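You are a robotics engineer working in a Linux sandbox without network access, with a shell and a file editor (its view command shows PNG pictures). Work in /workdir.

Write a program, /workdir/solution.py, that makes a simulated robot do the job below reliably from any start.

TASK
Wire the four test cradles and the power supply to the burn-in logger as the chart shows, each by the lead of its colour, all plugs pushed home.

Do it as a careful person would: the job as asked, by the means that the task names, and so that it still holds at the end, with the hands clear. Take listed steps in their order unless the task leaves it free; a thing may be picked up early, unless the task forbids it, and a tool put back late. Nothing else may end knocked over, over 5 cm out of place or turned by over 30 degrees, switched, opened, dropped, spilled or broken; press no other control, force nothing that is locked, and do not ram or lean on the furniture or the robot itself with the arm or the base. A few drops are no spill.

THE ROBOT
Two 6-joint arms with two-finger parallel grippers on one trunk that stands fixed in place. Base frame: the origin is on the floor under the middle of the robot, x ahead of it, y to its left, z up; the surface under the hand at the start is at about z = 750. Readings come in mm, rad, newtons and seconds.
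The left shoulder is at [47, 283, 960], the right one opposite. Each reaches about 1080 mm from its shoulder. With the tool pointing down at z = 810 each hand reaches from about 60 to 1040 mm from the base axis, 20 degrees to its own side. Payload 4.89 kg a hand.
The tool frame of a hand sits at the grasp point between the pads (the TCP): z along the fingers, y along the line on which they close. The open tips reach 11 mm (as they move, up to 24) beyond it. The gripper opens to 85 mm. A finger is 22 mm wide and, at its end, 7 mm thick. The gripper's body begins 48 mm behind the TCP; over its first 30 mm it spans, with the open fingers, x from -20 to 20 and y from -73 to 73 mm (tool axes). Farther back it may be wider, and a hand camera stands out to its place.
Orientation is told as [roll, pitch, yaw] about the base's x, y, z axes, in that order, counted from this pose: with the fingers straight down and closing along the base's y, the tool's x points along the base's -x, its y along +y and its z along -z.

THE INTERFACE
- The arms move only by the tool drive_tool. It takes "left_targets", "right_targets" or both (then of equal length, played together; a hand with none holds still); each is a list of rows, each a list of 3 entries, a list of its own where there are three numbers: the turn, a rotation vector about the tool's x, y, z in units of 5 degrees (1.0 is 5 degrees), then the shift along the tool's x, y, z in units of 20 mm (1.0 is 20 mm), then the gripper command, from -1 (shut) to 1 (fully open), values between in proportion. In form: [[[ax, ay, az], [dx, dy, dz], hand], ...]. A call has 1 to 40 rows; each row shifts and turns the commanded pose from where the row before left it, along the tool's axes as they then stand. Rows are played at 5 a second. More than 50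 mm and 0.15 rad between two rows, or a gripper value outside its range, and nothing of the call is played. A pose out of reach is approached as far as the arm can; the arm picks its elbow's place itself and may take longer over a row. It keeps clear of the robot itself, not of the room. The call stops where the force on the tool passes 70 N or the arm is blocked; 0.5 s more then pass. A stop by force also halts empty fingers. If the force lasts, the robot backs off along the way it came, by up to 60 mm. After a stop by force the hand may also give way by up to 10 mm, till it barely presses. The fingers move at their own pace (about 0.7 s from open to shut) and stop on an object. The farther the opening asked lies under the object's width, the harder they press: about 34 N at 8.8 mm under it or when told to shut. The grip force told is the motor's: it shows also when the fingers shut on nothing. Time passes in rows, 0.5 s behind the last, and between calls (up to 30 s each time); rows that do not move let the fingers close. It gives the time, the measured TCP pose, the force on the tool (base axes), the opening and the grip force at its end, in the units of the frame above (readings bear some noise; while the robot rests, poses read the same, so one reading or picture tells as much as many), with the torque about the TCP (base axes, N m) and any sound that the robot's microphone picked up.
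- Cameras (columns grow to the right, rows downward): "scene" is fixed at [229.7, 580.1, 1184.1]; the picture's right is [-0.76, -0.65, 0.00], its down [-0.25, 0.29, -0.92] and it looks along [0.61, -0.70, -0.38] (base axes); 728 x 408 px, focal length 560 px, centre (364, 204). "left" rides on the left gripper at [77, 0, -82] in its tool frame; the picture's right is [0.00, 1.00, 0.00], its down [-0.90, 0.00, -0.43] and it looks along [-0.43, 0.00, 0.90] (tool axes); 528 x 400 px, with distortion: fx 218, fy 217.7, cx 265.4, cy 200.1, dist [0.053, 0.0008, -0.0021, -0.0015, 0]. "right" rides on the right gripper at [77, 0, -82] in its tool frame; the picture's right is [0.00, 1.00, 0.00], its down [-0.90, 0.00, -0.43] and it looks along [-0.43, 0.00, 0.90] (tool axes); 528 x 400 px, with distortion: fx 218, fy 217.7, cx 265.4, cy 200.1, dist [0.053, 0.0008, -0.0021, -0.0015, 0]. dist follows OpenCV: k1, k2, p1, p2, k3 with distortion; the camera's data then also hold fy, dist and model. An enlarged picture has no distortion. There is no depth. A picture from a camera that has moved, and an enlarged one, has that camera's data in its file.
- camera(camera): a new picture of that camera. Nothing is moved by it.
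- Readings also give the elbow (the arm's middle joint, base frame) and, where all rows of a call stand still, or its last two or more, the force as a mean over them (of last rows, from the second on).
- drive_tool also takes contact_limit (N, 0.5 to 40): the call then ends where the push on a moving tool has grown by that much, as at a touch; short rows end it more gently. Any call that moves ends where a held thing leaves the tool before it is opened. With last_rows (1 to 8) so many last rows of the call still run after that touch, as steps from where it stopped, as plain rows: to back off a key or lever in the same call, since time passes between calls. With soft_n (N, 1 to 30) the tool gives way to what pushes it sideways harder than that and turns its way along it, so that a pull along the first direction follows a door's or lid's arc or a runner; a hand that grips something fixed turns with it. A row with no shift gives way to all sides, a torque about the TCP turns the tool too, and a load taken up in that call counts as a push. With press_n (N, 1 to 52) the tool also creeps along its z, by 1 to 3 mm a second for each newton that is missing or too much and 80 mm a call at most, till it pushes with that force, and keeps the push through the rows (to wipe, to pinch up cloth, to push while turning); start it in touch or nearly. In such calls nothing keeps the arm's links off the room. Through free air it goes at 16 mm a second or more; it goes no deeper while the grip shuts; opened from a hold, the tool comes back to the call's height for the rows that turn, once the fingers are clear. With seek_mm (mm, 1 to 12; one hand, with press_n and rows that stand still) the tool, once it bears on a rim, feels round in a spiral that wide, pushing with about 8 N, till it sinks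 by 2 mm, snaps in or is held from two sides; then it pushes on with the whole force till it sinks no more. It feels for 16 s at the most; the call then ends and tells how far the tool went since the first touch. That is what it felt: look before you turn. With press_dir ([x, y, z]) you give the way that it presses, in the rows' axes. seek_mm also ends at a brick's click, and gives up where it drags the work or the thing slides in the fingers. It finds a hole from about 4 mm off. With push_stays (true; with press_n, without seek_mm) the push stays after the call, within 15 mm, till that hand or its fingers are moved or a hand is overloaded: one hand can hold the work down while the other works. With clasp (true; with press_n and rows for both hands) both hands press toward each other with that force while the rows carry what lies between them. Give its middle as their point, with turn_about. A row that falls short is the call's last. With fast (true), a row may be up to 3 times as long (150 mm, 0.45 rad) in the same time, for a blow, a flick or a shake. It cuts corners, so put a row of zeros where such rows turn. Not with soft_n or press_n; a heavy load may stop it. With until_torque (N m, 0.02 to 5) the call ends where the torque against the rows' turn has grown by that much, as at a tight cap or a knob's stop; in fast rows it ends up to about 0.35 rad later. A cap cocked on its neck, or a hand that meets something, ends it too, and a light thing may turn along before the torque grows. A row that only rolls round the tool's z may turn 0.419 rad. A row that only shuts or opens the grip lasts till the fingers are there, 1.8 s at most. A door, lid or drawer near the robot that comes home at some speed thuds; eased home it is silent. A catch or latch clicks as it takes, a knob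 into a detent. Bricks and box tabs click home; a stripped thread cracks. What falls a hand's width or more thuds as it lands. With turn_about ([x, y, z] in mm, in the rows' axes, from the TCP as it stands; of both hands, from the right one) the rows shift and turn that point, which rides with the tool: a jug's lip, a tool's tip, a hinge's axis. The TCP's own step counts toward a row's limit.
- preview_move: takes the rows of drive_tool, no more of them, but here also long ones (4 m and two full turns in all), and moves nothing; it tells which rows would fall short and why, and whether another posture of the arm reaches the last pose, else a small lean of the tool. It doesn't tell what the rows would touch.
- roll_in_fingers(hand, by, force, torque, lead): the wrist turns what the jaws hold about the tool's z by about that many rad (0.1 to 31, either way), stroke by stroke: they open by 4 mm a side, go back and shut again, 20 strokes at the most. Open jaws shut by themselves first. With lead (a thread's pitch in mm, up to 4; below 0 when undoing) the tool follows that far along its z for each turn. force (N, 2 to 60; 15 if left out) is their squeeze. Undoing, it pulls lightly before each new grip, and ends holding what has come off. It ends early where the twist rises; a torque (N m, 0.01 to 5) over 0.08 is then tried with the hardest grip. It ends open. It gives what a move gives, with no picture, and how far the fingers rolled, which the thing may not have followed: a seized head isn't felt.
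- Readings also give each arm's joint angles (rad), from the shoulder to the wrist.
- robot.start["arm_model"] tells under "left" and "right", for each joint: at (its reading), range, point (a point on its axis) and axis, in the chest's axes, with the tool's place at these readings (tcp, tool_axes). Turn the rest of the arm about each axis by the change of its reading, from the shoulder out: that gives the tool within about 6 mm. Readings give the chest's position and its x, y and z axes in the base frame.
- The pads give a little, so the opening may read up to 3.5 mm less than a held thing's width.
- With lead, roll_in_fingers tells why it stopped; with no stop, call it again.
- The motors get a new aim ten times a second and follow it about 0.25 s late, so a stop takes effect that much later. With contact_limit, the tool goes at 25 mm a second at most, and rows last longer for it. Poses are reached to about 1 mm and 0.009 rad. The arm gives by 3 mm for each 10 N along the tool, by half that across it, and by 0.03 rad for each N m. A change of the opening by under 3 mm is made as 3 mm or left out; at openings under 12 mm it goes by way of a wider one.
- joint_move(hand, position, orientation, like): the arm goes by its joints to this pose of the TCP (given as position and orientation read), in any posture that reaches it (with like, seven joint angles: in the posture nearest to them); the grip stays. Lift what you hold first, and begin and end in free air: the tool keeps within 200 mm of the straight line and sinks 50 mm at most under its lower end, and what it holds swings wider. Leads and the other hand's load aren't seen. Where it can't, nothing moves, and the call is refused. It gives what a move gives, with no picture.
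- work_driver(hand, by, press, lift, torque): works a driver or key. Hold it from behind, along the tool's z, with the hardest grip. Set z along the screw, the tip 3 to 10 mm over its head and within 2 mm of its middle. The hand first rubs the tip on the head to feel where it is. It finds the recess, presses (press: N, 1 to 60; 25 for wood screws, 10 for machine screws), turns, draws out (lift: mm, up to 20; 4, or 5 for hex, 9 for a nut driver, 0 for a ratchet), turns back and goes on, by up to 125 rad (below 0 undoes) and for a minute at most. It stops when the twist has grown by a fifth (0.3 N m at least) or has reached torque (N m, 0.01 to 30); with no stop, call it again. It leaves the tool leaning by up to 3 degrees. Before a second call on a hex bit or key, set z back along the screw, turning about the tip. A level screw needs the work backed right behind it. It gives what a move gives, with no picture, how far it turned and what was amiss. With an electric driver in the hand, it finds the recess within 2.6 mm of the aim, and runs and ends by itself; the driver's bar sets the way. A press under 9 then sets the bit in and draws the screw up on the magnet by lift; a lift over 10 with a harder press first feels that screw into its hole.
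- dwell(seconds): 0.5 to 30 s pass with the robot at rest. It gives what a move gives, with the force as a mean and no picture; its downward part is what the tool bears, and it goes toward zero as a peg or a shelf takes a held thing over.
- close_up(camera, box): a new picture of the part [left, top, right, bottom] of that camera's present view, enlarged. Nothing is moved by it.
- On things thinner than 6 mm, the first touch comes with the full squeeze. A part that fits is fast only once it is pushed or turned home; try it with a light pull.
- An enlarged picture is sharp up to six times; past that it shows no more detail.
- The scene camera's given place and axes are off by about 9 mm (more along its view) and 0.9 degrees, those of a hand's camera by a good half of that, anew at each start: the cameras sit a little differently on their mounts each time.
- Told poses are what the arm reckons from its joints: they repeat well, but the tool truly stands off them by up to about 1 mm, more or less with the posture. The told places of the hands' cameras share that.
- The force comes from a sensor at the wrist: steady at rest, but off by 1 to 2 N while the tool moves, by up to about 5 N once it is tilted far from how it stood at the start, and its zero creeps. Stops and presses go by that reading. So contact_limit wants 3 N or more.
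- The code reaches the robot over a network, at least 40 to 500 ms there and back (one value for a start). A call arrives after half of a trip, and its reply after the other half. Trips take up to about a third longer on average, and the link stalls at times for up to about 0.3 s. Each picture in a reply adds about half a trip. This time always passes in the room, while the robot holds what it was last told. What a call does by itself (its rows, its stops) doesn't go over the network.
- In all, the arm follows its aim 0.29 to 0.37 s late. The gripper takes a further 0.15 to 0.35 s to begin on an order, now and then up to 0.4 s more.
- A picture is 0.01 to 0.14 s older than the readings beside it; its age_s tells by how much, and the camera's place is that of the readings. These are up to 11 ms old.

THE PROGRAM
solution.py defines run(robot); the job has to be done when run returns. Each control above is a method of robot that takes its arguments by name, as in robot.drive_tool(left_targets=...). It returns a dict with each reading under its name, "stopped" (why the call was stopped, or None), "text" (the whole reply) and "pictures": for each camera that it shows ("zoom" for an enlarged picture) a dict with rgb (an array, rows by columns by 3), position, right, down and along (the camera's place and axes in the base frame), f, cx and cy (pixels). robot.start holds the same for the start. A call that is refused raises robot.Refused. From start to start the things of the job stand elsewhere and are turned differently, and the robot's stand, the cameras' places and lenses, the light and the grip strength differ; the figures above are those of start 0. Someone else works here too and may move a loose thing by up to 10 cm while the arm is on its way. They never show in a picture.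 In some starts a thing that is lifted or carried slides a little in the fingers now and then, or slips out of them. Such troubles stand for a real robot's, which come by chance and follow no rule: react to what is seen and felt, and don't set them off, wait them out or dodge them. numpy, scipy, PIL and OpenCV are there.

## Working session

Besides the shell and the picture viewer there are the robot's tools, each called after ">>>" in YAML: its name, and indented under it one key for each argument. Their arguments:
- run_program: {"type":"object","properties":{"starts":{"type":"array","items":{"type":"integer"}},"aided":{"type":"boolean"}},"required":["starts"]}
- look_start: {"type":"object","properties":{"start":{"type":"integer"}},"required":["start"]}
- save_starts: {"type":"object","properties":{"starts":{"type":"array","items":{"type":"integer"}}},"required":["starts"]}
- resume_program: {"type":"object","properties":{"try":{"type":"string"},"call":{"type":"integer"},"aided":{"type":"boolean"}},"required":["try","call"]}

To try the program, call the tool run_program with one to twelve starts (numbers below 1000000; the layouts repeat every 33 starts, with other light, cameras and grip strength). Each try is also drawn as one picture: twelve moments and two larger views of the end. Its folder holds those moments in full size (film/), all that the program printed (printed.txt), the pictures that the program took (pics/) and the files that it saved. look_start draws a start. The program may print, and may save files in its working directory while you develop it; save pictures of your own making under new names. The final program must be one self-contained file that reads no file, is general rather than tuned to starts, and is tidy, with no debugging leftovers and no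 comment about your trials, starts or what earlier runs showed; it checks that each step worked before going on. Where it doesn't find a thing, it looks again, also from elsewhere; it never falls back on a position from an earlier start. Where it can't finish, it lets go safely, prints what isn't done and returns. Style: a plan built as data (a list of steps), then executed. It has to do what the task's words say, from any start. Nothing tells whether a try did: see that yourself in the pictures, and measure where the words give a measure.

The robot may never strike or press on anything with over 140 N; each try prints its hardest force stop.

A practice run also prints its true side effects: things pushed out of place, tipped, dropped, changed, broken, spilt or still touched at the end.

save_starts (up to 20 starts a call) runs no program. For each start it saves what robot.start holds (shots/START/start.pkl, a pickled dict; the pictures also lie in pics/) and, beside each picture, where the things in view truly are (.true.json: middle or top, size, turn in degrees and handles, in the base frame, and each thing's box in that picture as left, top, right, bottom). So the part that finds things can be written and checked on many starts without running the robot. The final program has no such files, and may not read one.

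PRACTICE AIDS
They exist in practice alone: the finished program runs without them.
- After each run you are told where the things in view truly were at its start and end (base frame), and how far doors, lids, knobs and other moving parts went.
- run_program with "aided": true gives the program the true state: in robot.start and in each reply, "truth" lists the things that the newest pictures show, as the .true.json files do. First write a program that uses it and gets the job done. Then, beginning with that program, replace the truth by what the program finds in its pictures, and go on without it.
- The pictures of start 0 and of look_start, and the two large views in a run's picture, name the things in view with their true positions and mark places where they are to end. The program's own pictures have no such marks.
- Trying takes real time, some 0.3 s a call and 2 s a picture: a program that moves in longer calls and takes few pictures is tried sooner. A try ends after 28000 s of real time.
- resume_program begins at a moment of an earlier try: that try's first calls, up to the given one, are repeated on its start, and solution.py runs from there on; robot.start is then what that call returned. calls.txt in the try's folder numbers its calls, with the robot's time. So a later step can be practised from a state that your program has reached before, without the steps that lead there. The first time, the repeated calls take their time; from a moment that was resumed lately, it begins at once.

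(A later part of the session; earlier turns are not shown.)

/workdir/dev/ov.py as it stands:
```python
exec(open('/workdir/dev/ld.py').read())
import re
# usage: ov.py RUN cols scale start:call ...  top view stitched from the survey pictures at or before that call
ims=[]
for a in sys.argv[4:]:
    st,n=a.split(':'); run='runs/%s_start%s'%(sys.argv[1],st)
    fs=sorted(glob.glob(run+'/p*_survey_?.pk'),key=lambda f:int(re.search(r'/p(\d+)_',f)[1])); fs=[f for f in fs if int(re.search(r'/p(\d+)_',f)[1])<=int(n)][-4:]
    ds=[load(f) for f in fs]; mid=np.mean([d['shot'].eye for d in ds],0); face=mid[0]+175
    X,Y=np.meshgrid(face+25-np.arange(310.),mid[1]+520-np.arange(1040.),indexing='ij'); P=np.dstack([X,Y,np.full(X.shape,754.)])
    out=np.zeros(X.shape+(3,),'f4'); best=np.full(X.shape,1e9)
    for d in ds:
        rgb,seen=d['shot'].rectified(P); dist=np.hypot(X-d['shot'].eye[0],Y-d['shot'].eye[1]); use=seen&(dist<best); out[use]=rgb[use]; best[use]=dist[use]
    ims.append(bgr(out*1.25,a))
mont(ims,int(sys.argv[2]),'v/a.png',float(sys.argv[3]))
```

```bash
cd /workdir; cat dev/src_023/*.py > solution.py; python sm.py 'runs/025_*' | sed 's/THUD//g'; grep -h -i "not done\|stopped" runs/025_*/printed.txt | head -20
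```

```text
245(14) 8/10: B=:SLIP#43 B=r10 Y=:SLIP#88 Y= K=r13r10 R=:SLIP#158 R=r10 W=S:SLIP#206 W=!S:HELD#243 W=SDX#268 W=SDX#297 R= W=SDX#347 W=S:GONE#376 W=SDX#393 Y= W=SDX#447 W=r6S:SLIP#476 W=SDX#510 W=S:SLIP#539 Y= W=S:GONE#589 Kr+ Kl+ WwF(13.1)S#651 WwS:NOTFOUND#680 WwF(12.8)#703 WwS:NOTFOUND#723 WwS:NOTFOUND#746 WnFh~~h~:SLIP#769 WnF(9.1)eLEANTT#820 Wn:GONE#839 Wn:GONE#847 Wn:GONE#855 Rw+ RnF:SLIP#886 RnF(14.1)r10#905 Rn+ Yw+ Yn+ Bw+ Bn+ WwS:NOTFOUND#1037 WwF(8.8)eT#1060 WwS:NOTFOUND#1079 WwS:NOTFOUND#1102 WwS:NOTFOUND#1125 WnFe:SLIP#1148 WnF:SLIP#1167 WnF(12.8)h~~h~:NOTIN#1185 WnF:SLIP#1235 WnF(13.1)h~~h~:NOTIN#1254 WwS:NOTFOUND#1307 WwS:NOTFOUND#1330 WnF:SLIP#1353 WnF(13.1)h~~h~:NOTIN#1372 real=3254
248(17) 9/10: R=OD#48 R= W= B= K=r13 Y=SVD#166 Y=SVD#204 Y=SVD#242 Y=SVD#280 Y=SVD#318 Y=SVD#356 Y=r10SVD#394 Y=SVD#432 Y=r6SVD#470 Y=r6SVD#508 Y=SVD#546 Y=r10SVD#584 Kr+ Kl+ Ww+ Wn+ Rw+ Rn+ YwS:NOTFOUND#759 YwS:NOTFOUND#782 YwS:NOTFOUND#805 YwS:NOTFOUND#828 YwS:NOTFOUND#851 YnF:SLIP#874 Yn+ Bw+ BnF:SLIP#937 Bn+ YwS:NOTFOUND#979 YwS:NOTFOUND#1002 YwS:NOTFOUND#1025 YwS:NOTFOUND#1048 YwS:NOTFOUND#1071 YwS:NOTFOUND#1094 YwS:NOTFOUND#1117 real=3004
252(21) 5/10: R=OD#49 Y= W= K=r6 R=OD#141 R=OD#166 R=OD#191 B=SVD#216 W=:HELD#254 B=SVD#279 B=SVD#317 W=:MORE#355 W=:MORE#370 B=S:GONE#386 W=:MORE#403 W=:MORE#418 W=r6:MORE#433 W=r6:MORE#448 Y=S:NOTFOUND#463 Y=S:NOTFOUND#486 Y=S:NOTFOUND#509 R=:ARM#532 R=:ARM#539 R=:ARM#546 R=:ARM#553 B=SVD#560 B=SVD#598 B=SVeD#636 B=r10SV:MORE#674 Y=S:NOTFOUND#707 Y=S:NOTFOUND#730 Y=S:NOTFOUND#753 Y=S:NOTFOUND#776 R=:ARM#799 R=:ARM#806 R=:ARM#813 R=:ARM#820 B=r10SV:MORE#827 B=SVD#860 B=SVeD#898 B=SVeD#936 Y=S:NOTFOUND#974 Y=S:NOTFOUND#997 Y=S:NOTFOUND#1020 Y=S:NOTFOUND#1043 W=S:NOTFOUND#1066 W=S:NOTFOUND#1089 W=S:NOTFOUND#1112 W=S:NOTFOUND#1135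 KrF:SLIP#1158 K= Kr+ Kl+ WwS:NOTFOUND#1246 WwS:NOTFOUND#1269 WwS:NOTFOUND#1292 WwS:NOTFOUND#1315 WwS:NOTFOUND#1338 WnS:NOTFOUND#1361 WnS:NOTFOUND#1384 WnS:NOTFOUND#1407 WnS:NOTFOUND#1430 WnS:NOTFOUND#1453 Rw+ RnF:SLIP#1500 RnF(8.8)T#1519 RnF(9.2)#1539 RnF(9.2)T#1559 RnF(8.8)T#1580 YwS:NOTFOUND#1600 YwS:NOTFOUND#1623 YwS:NOTFOUND#1646 YwS:NOTFOUND#1669 YwS:NOTFOUND#1692 YnS:NOTFOUND#1715 YnS:NOTFOUND#1738 YnS:NOTFOUND#1761 YnS:NOTFOUND#1784 YnS:NOTFOUND#1807 BwF!Se:HELD#1830 Bwc!e#1857 Bwcr7!#1877 Bws#1897 Bw+h~h#1918 BnS:NOTFOUND#1952 BnS:GONE#1975 BnS:NOTFOUND#1992 BnS:GONE#2015 BnS:NOTFOUND#2032 RnF(15.2)r10#2055 Rn+ BnS:GONE#2098 BnS:GONE#2115 BnS:GONE#2132 BnS:GONE#2149 BnS:GONE#2166 WwS:NOTFOUND#2183 WwS:NOTFOUND#2206 WwS:NOTFOUND#2229 WwS:NOTFOUND#2252 WwS:NOTFOUND#2275 WnS:NOTFOUND#2298 WnS:NOTFOUND#2321 WnS:NOTFOUND#2344 WnS:NOTFOUND#2367 WnS:NOTFOUND#2390 YwS:NOTFOUND#2413 YwS:NOTFOUND#2436 YwS:NOTFOUND#2459 YwS:NOTFOUND#2482 YwS:NOTFOUND#2505 YnS:NOTFOUND#2528 YnS:NOTFOUND#2551 YnS:NOTFOUND#2574 YnS:NOTFOUND#2597 YnS:NOTFOUND#2620 BnS:GONE#2643 BnS:GONE#2660 WwS:NOTFOUND#2677 WwS:NOTFOUND#2700 WnS:NOTFOUND#2723 WnS:NOTFOUND#2746 YwS:NOTFOUND#2769 YwS:NOTFOUND#2792 YnS:NOTFOUND#2815 YnS:NOTFOUND#2838 real=5370
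254(23) 5/10: B= R= Y=:SLIP#88 K=:SLIP#112 K= Y= W=DX#182 Y= R=e#224 B= W=DX#268 Y= W=SVD#310 B=:GONE#348 B=r6DX#356 B=DX#375 B=D#396 B=ee:SLIP#416 B=ee#439 W=SV:MORE#461 W=r10SV:MORE#495 W=D#529 W=:GONE#549 W=DX#557 W=DX#576 W=SVD#596 W=:SLIP#634 Y=:SLIP#650 Y=r6 W=SV:SLIP#696 Rn+ RwF:SLIP#754 RwF(8.9)T#775 RwF(8.9)e#795 RwF(8.9)eT#816 RwF(8.9)eT#836 KrF:SLIP#856 Kr+ Kl+ WwF(17.2)h~~h~:NOTIN#921 Ww:GONE#973 Ww:GONE#981 Ww:GONE#989 Ww:GONE#997 Wn:GONE#1005 Wn:GONE#1013 WnF:MORE#1021 WnF:MORE#1036 WnFr10:MORE#1051 Ywc#1066 Yw+ Yn+ BwF(8.9)eT#1133 BwF(8.9)eT#1152 BwF(8.9)e#1171 BwF(8.9)eT#1190 BwF(8.9)eT#1209 BnF(9.2)eT#1229 BnF(9.2)eT#1249 BnFe:SLIP#1270 BnF(9.2)eT#1286 BnF(8.9)eT#1306 Rwsr6e:HELD#1327 Rwce:SLIP#1347 RwseT#1368 Rwse:HELD#1389 RwseT#1409 WwF(16.8)h~~h~:NOTIN#1429 WwFS:SLIP#1480 WwFS:SLIP#1508 WwS:NOTFOUND#1536 WwS:NOTFOUND#1559 WnF:MORE#1582 WnF:MORE#1597 WnF:MORE#1612 WnF:MORE#1627 WnF:MORE#1642 BwFe:SLIP#1657 BwF(8.9)eT#1676 BwF(8.9)r6eT#1695 BwF(9.2)r6e#1714 BwF(9.2)eT#1733 BnF(9.2)r10#1752 BnF(9.2)eT#1772 BnF(8.9)eT#1791 BnF(8.9)#1810 BnF(8.9)r6eT#1830 Rwsr13e:MET#1850 Rwsr10e:HELD#1865 WwS:NOTFOUND#1886 WwS:NOTFOUND#1909 WnFr6:MORE#1932 WnFr6:MORE#1947 BwF(9.2)r10eT#1962 BwF(8.9)r10e#1981 BnF(8.9)r6eT#2001 BnF(9.2)#2020 real=4715
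261(30) 8/10: W= R=r10:SLIP#71 R=O:SLIP#98 R= Y= K=r10r13 B=SVD#192 W=DX#230 Y= W= B=SVD#293 B=SVD#331 B=r10SV:MORE#369 B=r10SV:MORE#402 B=SV:MORE#435 B=r13SV:MORE#468 B=SV:SLIP#503 B=S:NOTFOUND#537 B=S:NOTFOUND#560 B=S:NOTFOUND#583 B=S:NOTFOUND#606 Kr+ Kl+ WwF:SLIP#674 Ww+ Wn+ Rw+ Rn+ BnS:NOTFOUND#784 BwS:NOTFOUND#807 BwS:NOTFOUND#830 BwS:NOTFOUND#853 BwS:NOTFOUND#876 BwS:NOTFOUND#899 BnS:NOTFOUND#922 BnS:NOTFOUND#945 BnS:NOTFOUND#968 BnS:NOTFOUND#991 Yn+ YwF:SLIP#1036 Yw+ BwS:NOTFOUND#1078 BwS:NOTFOUND#1101 BwS:NOTFOUND#1124 BwS:NOTFOUND#1147 BwS:NOTFOUND#1170 BnS:NOTFOUND#1193 BnS:NOTFOUND#1216 BnS:NOTFOUND#1239 BnS:NOTFOUND#1262 BnS:NOTFOUND#1285 BwS:NOTFOUND#1308 BwS:NOTFOUND#1331 BnS:NOTFOUND#1354 BnS:NOTFOUND#1377 real=2774
275(11) 8/10: Y=:SLIP#48 Y= B= K=r10:SLIP#116 K= R=r10OD#159 R= W=SV:SLIP#208 W=SVD#244 W=SVD#282 W=SDX#320 R= W=SeDX#371 W=SVeD#400 W=S:SLIP#438 W=SVeD#466 W=SVeD#504 W=SeDX#542 W=SVD#571 W=SVeD#609 KrF:SLIP#647 K= KrF:SLIP#688 K= Kr+ Kl+ WwS:NOTFOUND#776 WwS:NOTFOUND#799 WwS:NOTFOUND#822 WwS:NOTFOUND#845 WwS:NOTFOUND#868 WnF:HELD#891 Wnc:SLIP#911 WnF(8.7)!e#931 WnF(15.5)#951 WnF(15.5)#971 Rw+ Rn+ Yw+ Yn+ Bw+ Bn+h~#1107 WwF(15.5)r10S#1141 WwS:NOTFOUND#1179 WwS:NOTFOUND#1203 WwS:NOTFOUND#1226 WwS:NOTFOUND#1249 WnF:SLIP#1272 WnF(9.3)SeT#1287 WnF(12.7)h~~h~:NOTIN#1316 WnF(12.7)h~~h~:NOTIN#1364 WnF(8.7)eT#1416 WwS:NOTFOUND#1435 WwS:NOTFOUND#1458 WnF(8.7)eT#1481 WnF(9.3)e#1500 real=4188
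not done: a narrow plug of the white lead is not in its socket
not done: a wide plug of the white lead is not in its socket
not done: a wide plug of the yellow lead is not in its socket
not done: a narrow plug of the blue lead is not in its socket
not done: a narrow plug of the yellow lead is not in its socket
not done: a wide plug of the yellow lead is not in its socket
not done: a narrow plug of the white lead is not in its socket
not done: a wide plug of the white lead is not in its socket
not done: a wide plug of the red lead is not in its socket
not done: a narrow plug of the blue lead is not in its socket
not done: a wide plug of the blue lead is not in its socket
not done: a narrow plug of the white lead is not in its socket
not done: a wide plug of the white lead is not in its socket
not done: a narrow plug of the blue lead is not in its socket
not done: a wide plug of the blue lead is not in its socket
not done: a narrow plug of the white lead is not in its socket
not done: a wide plug of the white lead is not in its socket
```

```bash
cd /workdir; python dev/ov.py 025 2 0.62 248:166 248:204 248:242 248:280 275:244 275:282; grep -E "^> (spot|close)" runs/025_start248/log.txt | grep yellow | sed -n 2,7p | cut -c1-140
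```

```text
> close n-yellow(700,-294,-11|0.90)
> spot (0.2s) yellow cost 236 [ 618. -632.  776.] [  0. -15. -71.] anchor [ 598. -275.] span 500
> close n-yellow(622,-636,-43|0.91)
> spot (0.3s) yellow cost 179 [ 608. -128.  777.] [  0. -22.  17.] anchor [ 593. -608.] span 500
> close n-yellow(631,-121,17|0.90)
> spot (0.2s) yellow cost 167 [ 615. -631.  776.] [  0.  -8. -43.] anchor [ 595. -133.] span 500
```

View /workdir/v/a.png

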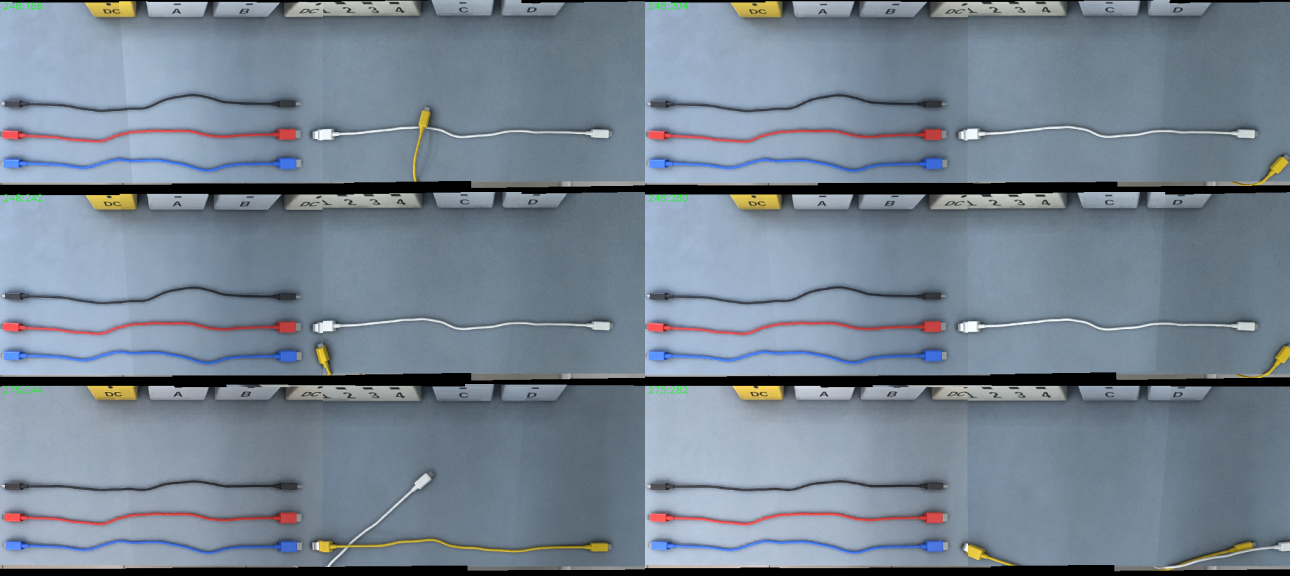

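```bash
cd /workdir; ls; wc -l src/*.py; cat src/65_plan.py src/70_job.py
```

```text
blk.sh
dev
lg.sh
mk.sh
montage.py
pics
pk.py
runs
shots
sm.py
solution.py
src
start0
tr.py
v
  268 src/10_core.py
  105 src/20_calib.py
  265 src/30_bench.py
  183 src/40_row.py
   82 src/50_grips.py
   94 src/60_held.py
   81 src/65_plan.py
  628 src/70_job.py
 1706 total
# ---------------------------------------------------------------------------------------- the plan

# The steps: lay a lead out straight in a lane, and push one of its plugs home in a socket.
LayOut = namedtuple("LayOut", "colour lane")
PlugIn = namedtuple("PlugIn", "colour socket")

LANE_DEPTHS = (236.0, 190.0, 140.0)
LAID_SPAN = CORD_LENGTH - 6
PATIENCE = 12


class Lane:
    """A place for a straight lead, at a depth before the boxes, on the left or the right of their row."""

    def __init__(self, face, middle, depth, side):
        self.depth, self.side = depth, side
        self.centre = np.array([face - depth, middle + 26 + side * 252])
        self.line = self.centre + np.linspace([0, -240], [0, 240], 97)

    def laid(self, plug, end):
        """A plug as it lies at the left (1) or right (-1) end of the lane."""
        return plug._replace(at=self.centre + [0, end * (LAID_SPAN / 2 + RELIEF + plug.kind.length)], yaw=90.0 * end)


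def lane_misfit(lane, sockets, middle):
    """Leads belong on the side of their sockets, and the longer their loop will be, the farther from the boxes."""
    first, second = (socket.at[1] for socket in sockets)
    loop = (CORD_LENGTH - 0.6 * abs(first - second)) / 2
    shallow = (LANE_DEPTHS[0] - lane.depth) / 100
    return 3 * (lane.side * ((first + second) / 2 - middle) < 0) + shallow ** 2 * (loop - 95) / 10


def hindrance(bench, line, other):
    """How much a lead that is still to be moved gets in the way of lifting this one."""
    if line is None or other is None:
        return 5.0 * (line is None)
    crowded = ramp(-distances(line[[4, -5]], other), -40, -8).sum()
    return 20 * ramp(bench.covered(line, other).sum(), 0.3, 1.0) + bench.covered(line, other).sum() / 5 + crowded


def sorting_steps(job, colours, lanes):
    """The order in which to lift these leads, those on top before those beneath, and a lane for each."""
    lines = job.lines()
    misfit = {colour: np.array([lane_misfit(lane, job.wiring[colour], job.middle) for lane in lanes]) for colour in colours}
    blocks = {colour: np.array([10 * ramp(-distances(lane.line, line).min(), -28, -6) ** 2 for lane in lanes])
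              for colour, line in lines.items()}
    hindered = {(first, later): hindrance(job.bench, lines.get(first), lines.get(later)) + 6 * (job.attempts[first] // 4)
                for first, later in itertools.permutations(colours, 2)}

    def rated(order):
        costs = np.reshape([misfit[colour] + sum(blocks.get(later, 0) for later in order[k + 1:])
                            for k, colour in enumerate(order)], (-1, len(lanes)))
        rows, columns = linear_sum_assignment(costs)
        cost = costs[rows, columns].sum() + sum(hindered[pair] for pair in itertools.combinations(order, 2))
        return cost, [LayOut(colour, lanes[k]) for colour, k in zip(order, columns)]

    return min(map(rated, itertools.permutations(colours)), key=lambda entry: entry[0])[1]


def make_plan(job):
    """The list of the steps that are left, but for those that have failed too often.

    A lead that is plugged in would come to lie over the loose ones and catch them. So all are first
    sorted into lanes beyond the reach of the loops, and then plugged in from the nearest lane to the
    farthest. Each one's inner end goes first, which draws the other end along instead of pushing it over.
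    """
    lanes = [Lane(job.face, job.middle, depth, side) for depth in LANE_DEPTHS for side in SIDES.values()]
    loose = [colour for colour in job.wiring if len(job.loose_ends(colour)) == 2]
    laid = {colour: lane for colour in loose for lane in lanes if job.finished(LayOut(colour, lane))}
    sorting = sorting_steps(job, [colour for colour in loose if colour not in laid],
                            [lane for lane in lanes if lane not in laid.values()])
    laid.update(sorting)

    def rank(end):
        lane = laid.get(end.colour)
        return job.attempts[end] // 5, (lane.depth, lane.side, lane.side * end.socket.at[1]) if lane else ()

    plugging = [end for colour in job.wiring for end in job.loose_ends(colour) if job.attempts[end] < PATIENCE]
    return [step for step in sorting if not job.seated and job.attempts[step.colour] < PATIENCE] + sorted(plugging, key=rank)


# ----------------------------------------------------------------------------------------- the job

# The force in newtons at which a move gives way, and the cost of a grip that has to push a cord aside.
TUG = 6.0
CRAMPED = 22.0


class Job:
    """What is known of the room, and the actions that the steps are made of."""

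    def __init__(self, rig):
        self.rig = rig
        self.face = self.middle = self.bench = None
        self.sockets, self.wiring = [], {}
        # By the step that plugs them in: the loose plugs, the grips tried on them, and for the
        # seated ones the number of sounds that had been heard when they were last seen in place.
        self.plugs, self.tried, self.seated = {}, defaultdict(list), {}
        self.attempts = Counter()

    def loose_ends(self, colour):
        return [end for end in (PlugIn(colour, socket) for socket in self.wiring[colour]) if end not in self.seated]

    # ----- looking

    def hover(self, hand, eye, pitches=(0, -12, -24, -36)):
        """The pose that puts the hand's camera at a place, as upright as the arm's reach allows."""
        poses = [Pose.putting(hand.eye, np.array(eye, float), pitch=pitch) for pitch in pitches]
        return next((pose for pose in poses if hand.spare_reach(pose) > 25), poses[-1])

    def make_room(self, hand, *places):
        """Have the other hand draw back towards the robot unless it is well clear of these places."""
        other = self.rig.other(hand)
        nearest = max(other.side * place[1] for place in places)
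        if other.aim.at[0] > 450 and (other.side * other.aim.at[1] < nearest + 420 or other.aim.at[2] < BENCH_Z + 200):
            other.move(Pose([430, other.side * 340, 1040]))

    def go(self, *stages):
        """Move one hand or both through free air, if need be by way of places nearer to the shoulders."""
        hands = list(stages[0])
        if len(hands) == 1:
            self.make_room(hands[0], *(stage[hands[0]].at for stage in stages))
        if self.rig.move(*stages):
            return
        inward = {hand: np.append(70 * heading(bearing(hand.shoulder - hand.aim.at)), 0.0) for hand in hands}
        if not self.rig.move({hand: hand.aim.shifted(inward[hand]) for hand in hands},
                             {hand: stages[0][hand].shifted(inward[hand]) for hand in hands}, *stages):
            raise Trouble("an arm was held up on its way")

    def find_supply(self, views):
        left = self.rig.hands[0]
        for x, y in views:
            left.asked_gap = FULL_GAP
            self.go({left: Pose([x, y, 1070])})
            front = supply_front(left.shot([0, 0, 528, 400]))
            if front is not None:
                yield front

    def find_sockets(self):
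        """Look along the boxes from above and from low in front, starting at the supply."""
        fronts = self.find_supply([(720, 230), (780, 330), (660, 120), (760, 0)])
        for (face, start), shift in zip(fronts, (0, 35, -35, 15)):
            sightings = []
            for along, back, up, pitch in ((-20, 130, 190, -25), (-150, 185, 125, -50), (-280, 130, 190, -25)):
                sides = dict(zip(self.rig.hands, start + shift + along - np.array([0, 370])))
                for hand in sides:
                    hand.asked_gap = FULL_GAP
                self.rig.move({hand: self.hover(hand, [face - back, y, BENCH_Z + up], [pitch, pitch - 12])
                               for hand, y in sides.items()})
                for hand, y in sides.items():
                    shot = hand.look([[face, y + dy, BENCH_Z + dz] for dy, dz in grid([-150, 150], [5, BOX_HEIGHT])])
                    sightings += sight_sockets(hand, shot, face)
            self.sockets = gather_sockets(sightings) if sightings else []
            if Counter(socket.kind for socket in self.sockets) == SOCKET_COUNTS:
                self.face = np.mean([socket.at[0] for socket in self.sockets])
                self.middle = (self.sockets[0].at[1] + self.sockets[-1].at[1]) / 2
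                return
        raise Trouble("the ten sockets were not all found")

    def read_wiring(self):
        logger = np.mean([socket.at[1] for socket in self.sockets if socket.kind is WIDE])
        hand = self.rig.hands[int(logger < 0)]
        for back, aside, up, half in ((170, 0, 170, 175), (130, 25, 170, 175), (210, -30, 200, 250), (150, -40, 190, 190)):
            self.go({hand: self.hover(hand, [self.face - back, logger + aside, BENCH_Z + up], [-68])})
            board = [[self.face + 160, logger + dy, BENCH_Z + dz] for dy, dz in grid([-half, half], [50, 210])]
            self.wiring = read_chart(hand.look(board), self.sockets) or {}
            if self.wiring:
                return
        raise Trouble("the chart could not be read")

    def enter(self, shot, close=False):
        """Add a shot to the map, leaving out the plugs that are in their sockets."""
        self.bench.add(shot, close)
        for colour, socket in self.seated:
            ends = np.array([socket.at - [socket.kind.length + 4, 0, 0], socket.at])
            shadows = shot.eye + (ends - shot.eye) * (shot.eye[2] - BENCH_Z - 4) / (shot.eye[2] - socket.at[2])
            self.bench.likeness[colour][self.bench.near(shadows[:, :2], socket.kind.width / 2 + 5)] = 0

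    def survey(self):
        """Map the bench with both hands, check the seated plugs and find the loose ones."""
        for hand in self.rig.hands:
            hand.asked_gap = FULL_GAP
        self.rig.move({hand: self.hover(hand, [self.face - 175, self.middle + hand.side * 250, BENCH_Z + 370])
                       for hand in self.rig.hands})
        shots = [hand.look([[self.face - back, self.middle + hand.side * out, BENCH_Z]
                            for back, out in grid([-25, 265], outs)])
                 for hand in self.rig.hands for outs in ([-20, 290], [260, 570])]
        for end, heard in list(self.seated.items()):
            shot = min(shots, key=lambda shot: abs(shot.project(end.socket.at) - np.array(shot.rgb.shape[1::-1]) / 2)[0])
            if seated_contrast(shot, *end) > 0.2:
                self.seated[end] = len(self.rig.sounds)
            elif any("pop" in sound for sound in self.rig.sounds[heard:]):
                del self.seated[end]
        self.bench = Bench(self.face, self.middle)
        for shot in shots:
            self.enter(shot)
        self.match_plugs()

    def match_plugs(self):
        """Find in the map the plug for each socket that is still empty."""
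        self.plugs = {}
        for colour in COLOURS:
            ends = self.loose_ends(colour)
            plugs = self.bench.find_plugs(colour, [end.socket.kind for end in ends]) if ends else []
            cost = [[np.sum((plug.at - end.socket.at[:2]) ** 2) + 1e9 * (plug.kind is not end.socket.kind)
                     for end in ends] for plug in plugs]
            if plugs:
                self.plugs.update({ends[k]: plugs[j] for j, k in zip(*linear_sum_assignment(cost))})

    def look_down(self, places, half_size):
        """Map the bench round a place for each hand afresh, from close above it."""
        stage = {}
        for hand, (x, y) in places.items():
            poses = [Pose.putting(hand.eye, np.array([min(x - 25 + 3.5 * pitch, self.face - 50), y, BENCH_Z + 225 + pitch]),
                                  pitch=pitch) for pitch in (0, -10, -20, -28)]
            stage[hand] = next((pose for pose in poses if hand.spare_reach(pose) > 30), poses[-1])
            hand.asked_gap = FULL_GAP
        self.go(stage)
        for hand, place in places.items():
            corners = place + grid([-1, 1], [-1, 1]) * half_size
            self.enter(hand.look(np.insert(corners, 2, BENCH_Z, axis=1)), close=True)

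    def search(self, *ends):
        """Unless all of these plugs are in the map, go over the bench from close by; one at least must be found."""
        for shift in (0, 60):
            if all(end in self.plugs for end in ends):
                return
            for out in (390, 200, 10):
                self.look_down({hand: np.array([self.face - 125, self.middle + out + shift - back])
                                for hand, back in zip(self.rig.hands, (0, 440))}, [125, 150])
            self.match_plugs()
        if not any(end in self.plugs for end in ends):
            raise Trouble("a plug was not found")

    def look_closely(self, ends):
        """Place a plug for each hand more exactly, from just above it."""
        self.look_down({hand: middle_of(self.plugs[end]) for hand, end in ends.items()}, [75, 100])
        for end in ends.values():
            plug = self.plugs[end]
            fits = [self.bench.plug_at(plug.colour, plug.kind, blob) for blob in self.bench.blobs(plug.colour)
                    if np.linalg.norm(blob - middle_of(plug)) < 40]
            if max((fit.fit for fit in fits), default=0) < 0.5:
                raise Trouble("the plug is not where it was")
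            self.plugs[end] = max(fits, key=lambda fit: fit.fit)

    def left_to_right(self, colour):
        """The loose ends of a lead that are in the map."""
        return sorted((end for end in self.plugs if end.colour == colour), key=lambda end: -self.plugs[end].at[1])

    def lines(self):
        """The course of each lead that has both plugs loose, from left to right."""
        plugs = {colour: [self.plugs[end] for end in self.left_to_right(colour)] for colour in COLOURS}
        return {colour: self.bench.trace(*pair) for colour, pair in plugs.items() if len(pair) == 2}

    # ----- choosing

    def heights(self, plug, trail=(), cords=True):
        """How high things stand on the bench, but for a plug and a stretch of its cord."""
        bench = self.bench
        own = bench.footprint(plug, 2.3)
        if len(trail):
            own |= bench.near([at for at, _ in trail], CORD / 2 + 2.3)
        loose = np.zeros(own.shape, np.float32)
        for colour, likeness in bench.likeness.items():
            there = gaussian_filter(likeness, 0.8) > 0.5
            height = np.full(own.shape, CORD)
            across = there & bench.footprint(plug, -1.5)
            if colour != plug.colour and colour in COLOURS and across.sum() > 20:
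                height[bench.near(bench.cells[across].mean(0), 25)] = PLUG_HEIGHT + CORD
            for end in self.seated:
                if end.colour == colour:
                    away = np.linalg.norm(bench.cells - end.socket.at[:2] + [36, 0], axis=2)
< truncated lines 298-458 >
...sed(hand.aim, height), hand.aim, key=lambda pose: pose.at[2]) for hand in hands}
        back = {hand: pose.shifted([min(self.face - 70 - pose.at[0], 0), 0, 0]) for hand, pose in up.items()}
        return [up, back] if any(pose.at[0] > self.face - 70 for pose in up.values()) else [up]

    def lower(self, goals):
        """Bring what the hands hold down onto the bench and let go of it."""
        for up, step in ((10, 45), (0.7, 2.5)):
            self.feel({hand: pose.shifted(UP * up) for hand, pose in goals.items()}, step, 2.0)
        self.release(list(goals))

    def release(self, hands):
        for hand in hands:
            hand.asked_gap = min(hand.gap + 6, FULL_GAP)
        self.rig.drive({hand: hand.still(2) for hand in hands})
        self.rig.move({hand: hand.aim.shifted(UP * 25) for hand in hands}, contact_limit=8)
        self.rig.move({hand: hand.aim.shifted([min(self.face - 60 - hand.aim.at[0], 0), 0, 70]) for hand in hands})

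    def let_go(self):
        """Lay down what the hands hold and lift them clear."""
        for hand in self.rig.hands:
            hand.aim = hand.pose
        holding = [hand for hand in self.rig.hands if hand.asked_gap == 0 and hand.gap > 1.5 and hand.aim.at[2] > BENCH_Z + 40]
        if holding:
            self.feel({hand: hand.aim.shifted([min(self.face - 100 - hand.aim.at[0], 0), 0, 0]) for hand in holding}, 45, TUG)
            self.feel({hand: raised(hand.aim, BENCH_Z + 4) for hand in holding}, 4, TUG)
        low = [hand for hand in self.rig.hands if hand.aim.at[2] < BENCH_Z + 120]
        if low:
            self.release(low)

    def topple(self, grip, plug, first_side):
        """Tip over a plug that stands on its edge; tells whether there was room for that."""
        hand, opening = grip.hand, PLUG_HEIGHT + 10
        level = grip._replace(pose=Pose.putting([0, 0, finger_length(grip.width)], grip.pose.world(
            [0, 0, finger_length(grip.width)]), yaw=grip.pose.angles[2]), opening=opening)
        heights = self.heights(plug, cords=False)
        for side in (first_side, -first_side):
            way = [regripped(level, PLUG_HEIGHT, side * lean, height, -side * aside)
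                   for lean, height, aside in ((0, 7.5, 0), (25, 4.5, 4), (50, 3.5, 8))]
            away = way[-1].shifted(-30 * way[-1].axes[:, 2])
            if (min(hand.spare_reach(pose) for pose in (*way, away)) > 10
                    and min(room_for(level._replace(pose=pose), self.bench, heights)[0] for pose in way) > -3):
                hand.grip(opening)
                self.feel({hand: way[0]}, 3, 3.0)
                hand.grip(0.0)
                hand.move(*way[1:], step=3, contact_limit=10)
                hand.grip(opening)
                hand.move(hand.aim.shifted([*(away.at - way[-1].at)[:2], 8]), step=3, contact_limit=10)
                hand.move(hand.aim.shifted(UP * 70), contact_limit=10)
                hand.move(Pose(hand.aim.at + UP * 40, yaw=hand.aim.angles[2]))
                return True
        return False

    def draw_out(self, grip, end, far):
        """Swing a held plug up and round, so that it pulls the far one to a free place; gives that place."""
        hand, plug, start = grip.hand, self.plugs[end], tail_of(far)
        swings, pulls = grid(np.arange(-60, 61, 10), np.arange(50, 171, 10)).T
        yaws = plug.yaw + wrap(bearing(plug.at - start) - plug.yaw) + swings
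        ways = np.array([heading(yaw) for yaw in yaws])
        bodies, tails, fronts = (start + ways * (pulls + ahead)[:, None] for ahead in (-23, 0, 325))
        for k in np.argsort(self.crowding(bodies, far, CORD_LENGTH) + pulls / 4 + abs(swings) / 5):
            pose = raised(moved(grip.pose, plug, fronts[k], yaws[k]), BENCH_Z + 260)
            over_bench = 70 < self.face - fronts[k, 0] < LANE_DEPTHS[0] and abs(fronts[k, 1] - self.middle) < 520
            if over_bench and hand.spare_reach(pose) > 20:
                self.make_room(hand, hand.aim.at, pose.at)
                self.carry(*self.lifted([hand]), {hand: pose})
                return tails[k]
        return start

    def put_down(self, grip, end, anchor, span, shift=0.0):
        """Carry a held plug to a free spot and leave it there, with its cord lifted off the bench up to an anchor."""
        hand, spot = grip.hand, self.free_spot(grip, end, anchor, span, shift)[1]
        if abs(spot.angles[0]) > 11:
            spot = regripped(grip._replace(pose=spot), grip.width + 2, spot.angles[0] / 2, 0)
        inward = np.minimum((anchor - spot.at[:2]) / 4, [self.face - 70 - spot.at[0], np.inf])
        over = raised(spot.shifted([*inward, 0]), max(BENCH_Z + 0.6 * span, CARRY_Z))
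        way = [over] * int(hand.spare_reach(over) > 15) + [raised(spot, CARRY_Z)]
        self.make_room(hand, hand.aim.at, spot.at)
        self.carry(*self.lifted([hand]), *({hand: pose} for pose in way))
        self.lower({hand: spot})

    def push_home(self, hand, plug, expected, socket):
        """Push the held plug into its socket; tells whether it snapped home."""
        kind, mouth = socket.kind, socket.place(hand)
        heard, hold = len(self.rig.sounds), expected

        def at(gap):
            return hold.pose(mouth - [gap, 0, 0])

        def gap():
            return mouth[0] - hand.pose.world(hold.front)[0]

        def home():
            if gap() < kind.shell - 2.5 and not snapped():
                hand.move(hand.aim.shifted([14, 0, 0]), step=2, contact_limit=25)
            return snapped()

        def snapped():
            return any("snap" in sound for sound in self.rig.sounds[heard:])

        for look, seek in ((False, 0), (True, 4), (False, 6), (True, 6)):
            hold = seen_hold(hand, plug, expected) if look else expected
            if not -32 < hold.pitch < 6:
                continue
            hand.move(at(kind.shell + 7), at(kind.shell + 2), step=3)
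            hand.move(at(-7), step=2, contact_limit=20 if seek else 15)
            if home():
                return True
            if seek:
                hand.move(at(kind.shell + 1.5), step=4)
                self.rig.drive({hand: hand.still(10)}, press_n=25, seek_mm=seek, press_dir=hand.aim.axes[0].tolist())
                hand.aim = hand.pose
                if home():
                    return True
            hand.move(hand.aim.shifted([gap() - kind.shell - 7, 0, 0]), step=4)
            if hand.gap < plug.width - 2:
                raise Trouble("the plug slipped out")
        return False

    def bring_to_socket(self, hand, plug, hold, socket):
        mouth = socket.place(hand)
        self.make_room(hand, hand.aim.at, mouth)
        way = [stage[hand] for stage in self.lifted([hand])]
        ready = hold.pose(np.append(mouth[:2] - [60, 0], CARRY_Z))
        if (ready.at - way[-1].at)[:2] @ heading(plug.yaw) < -40:
            # Turning first lets the cord follow in a loop instead of buckling.
            turned = Pose(way[-1].at + 0.2 * (ready.at - way[-1].at), *(0.8 * ready.angles + 0.2 * way[-1].angles))
            if hand.spare_reach(turned) > 10:
                way.append(turned)
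        way += [ready, hold.pose(mouth - [30, 0, -4]), hold.pose(mouth - [plug.kind.shell + 7, 0, 0])]
        self.carry(*({hand: pose} for pose in way))

    # ----- the steps

    def pick_up(self, hand, end):
        """Take a plug only to move it; gives the grip."""
        self.look_closely({hand: end})
        grip = self.best_grip(end, [hand], False)
        if grip is None:
            raise Trouble("there is no room for the fingers")
        self.take({end: grip})
        return grip

    def draw_aside(self, hand, end):
        """Make room for the fingers at a plug: move the lead that runs closest past it, by the end on that side."""
        lines, body = self.lines(), middle_of(self.plugs[end])
        colour = min(set(lines) - {end.colour}, key=lambda colour: distances([body], lines[colour])[0])
        line, neighbour = lines[colour][::hand.side], self.left_to_right(colour)[hand.side < 0]
        stretch = line[:distances(line, [body]).argmin() + 1]
        away = heading(bearing(stretch[-1] - body))
        self.put_down(self.pick_up(hand, neighbour), neighbour, stretch[-1] + 8 * away, length_of(stretch) + 50, 90 * away)

    def uncross(self, attempt):
        """Lift the end of a lead off those that it lies over and put it beside them; tells whether there was one."""
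        lines, choices = self.lines(), []
        for colour, line in lines.items():
            others = [other for other in lines.values() if other is not line]
            for hand, end in zip(self.rig.hands, self.left_to_right(colour)):
                stretch = self.bench.overlying(line[::hand.side], others)
                if stretch is not None:
                    grip = self.best_grip(end, [hand], False) or next(body_grips(hand, self.plugs[end]))._replace(cost=35)
                    place = stretch[-1], length_of(stretch)
                    cost = grip.cost + self.free_spot(grip, end, *place)[0] / 2 + 4 * len(self.tried[end])
                    choices.append((cost, grip, end, place))
        if not choices:
            return False
        _, grip, end, place = min(choices, key=lambda choice: choice[0])
        if grip.cost > CRAMPED + 8 and attempt % 3:
            self.draw_aside(grip.hand, end)
        else:
            self.put_down(self.pick_up(grip.hand, end), end, *place)
        return True

    def pull_into_view(self, end):
        """Draw a lead along by the one plug that is seen; the other may be hidden or hang over the bench's edge."""
        plug = self.plugs[end]
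        line = np.array([plug.at, tail_of(plug), *(at for at, _ in self.bench.cord_of(plug, CORD_LENGTH))])
        line = line[:1 + np.argmax(np.append(line[1:, 0] < self.face - LANE_DEPTHS[0] - 25, True))]
        hand = self.rig.hands[int(plug.at[1] < 0)]
        self.put_down(self.pick_up(hand, end), end, line[-1], max(CORD_LENGTH + 100, length_of(line) + 150))

    def lay_out(self, step):
        """Lift a lead by both plugs and lay it straight in its lane. If it lies under another, is curled
        up or has a plug that is hard to take, only that is put right."""
        self.attempts[step.colour] += 1
        self.search(*self.loose_ends(step.colour))
        pair, lines, attempt = self.left_to_right(step.colour), self.lines(), self.attempts[step.colour]
        if len(pair) == 1:
            self.pull_into_view(*pair)
            return
        ends, line = dict(zip(self.rig.hands, pair)), lines.pop(step.colour)
        beneath = sum(self.bench.covered(line, other).sum() for other in lines.values()) > 0.8
        if beneath and attempt % 6 and self.uncross(attempt):
            return
        slack = CORD_LENGTH + 60 - (line[0, 1] - line[-1, 1])
        curled = slack > 110
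        if not curled:
            self.look_closely(ends)
        grips = {end: self.best_grip(end, [hand], False) for hand, end in ends.items()}
        costs = np.array([grip.cost if grip else 100 for grip in grips.values()])
        if curled or costs.max() == 100 or (attempt % 3 and costs.max() > max(18, costs.min() + 4)):
            beyond = np.array([1, -1]) * (line[[0, -1], 1] - self.middle) + max(slack, 60) - 510
            k = np.argmin(costs + np.maximum(beyond, 0) / 20)
            grip, far = self.pick_up(self.rig.hands[k], pair[k]), self.plugs[pair[1 - k]]
            anchor = tail_of(far) if curled else self.draw_out(grip, pair[k], far)
            self.put_down(grip, pair[k], anchor, CORD_LENGTH + 15 + 20 * curled)
            return
        holds, goals = self.take(grips), {}
        for hand, end in ends.items():
            plug = self.plugs[end]._replace(width=held_width(hand, self.plugs[end]))
            laid = step.lane.laid(plug, hand.side)
            goals[hand] = holds[end].pose(np.append(laid.at, BENCH_Z + plug_height(plug) / 2),
                                          hand.aim.angles[2] + wrap(laid.yaw - plug.yaw))
        self.carry(*self.lifted(ends, CARRY_Z + 20), {hand: raised(pose, CARRY_Z + 20) for hand, pose in goals.items()})
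        self.lower(goals)

    def plug_in(self, end):
        """Take a plug and push it home. One that cannot be held for that is only moved or tipped over."""
        self.attempts[end] += 1
        self.search(end)
        grip = self.best_grip(end, self.rig.hands, True)
        self.look_closely({grip.hand if grip else self.rig.hands[int(self.plugs[end].at[1] < 0)]: end})
        grip = self.best_grip(end, self.rig.hands, True)
        if grip is None:
            raise Trouble("there is no room for the fingers")
        hold, hand, kind = self.take({end: grip})[end], grip.hand, end.socket.kind
        plug = self.plugs[end]._replace(width=held_width(hand, self.plugs[end]))
        if grip.firm and (kind is ROUND or abs(hand.gap - kind.width) < 1):
            self.bring_to_socket(hand, plug, hold, end.socket)
            if self.push_home(hand, plug, hold, end.socket):
                self.seated[end] = len(self.rig.sounds)
                hand.move(hand.aim.shifted([-0.1 * abs(hand.force[0]), 0, 0]))
                self.release([hand])
                return
            self.carry({hand: hand.aim.shifted([-25, 0, 8])})
        elif grip.width != CORD and plug.width == PLUG_HEIGHT and self.attempts[end] % 3:
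            if self.topple(grip, self.plugs[end], (-1) ** self.attempts[end]):
                return
        self.put_down(grip, end, placed([-150, 0], plug.at, plug.yaw), 177)

    def finished(self, step):
        """Whether the newest survey shows the step as done."""
        if isinstance(step, PlugIn):
            return step in self.seated
        plugs = [self.plugs[end] for end in self.left_to_right(step.colour)]
        misses = [np.linalg.norm(plug.at - step.lane.laid(plug, side).at) for plug, side in zip(plugs, (1, -1))]
        return len(misses) == 2 and max(misses) < 25

    def execute(self, plan):
        """Carry out the steps in turn, up to the first one that the next survey does not show as done."""
        actions = {LayOut: self.lay_out, PlugIn: self.plug_in}
        for step in plan:
            try:
                actions[type(step)](step)
            except Trouble:
                self.let_go()
            self.survey()
            if not self.finished(step):
                return


def run(robot):
    job = Job(Rig(robot))
    try:
        calibrate_cameras(job.rig)
        job.find_sockets()
        job.read_wiring()
        job.survey()
        while plan := make_plan(job):
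            job.execute(plan)
    except (Trouble, robot.Refused) as trouble:
        print(f"stopped: {trouble}")
        job.let_go()
    if not job.wiring:
        print("not done: no lead is plugged in")
    for colour in job.wiring:
        for end in job.loose_ends(colour):
            print(f"not done: a {end.socket.kind.name} plug of the {colour} lead is not in its socket")
```

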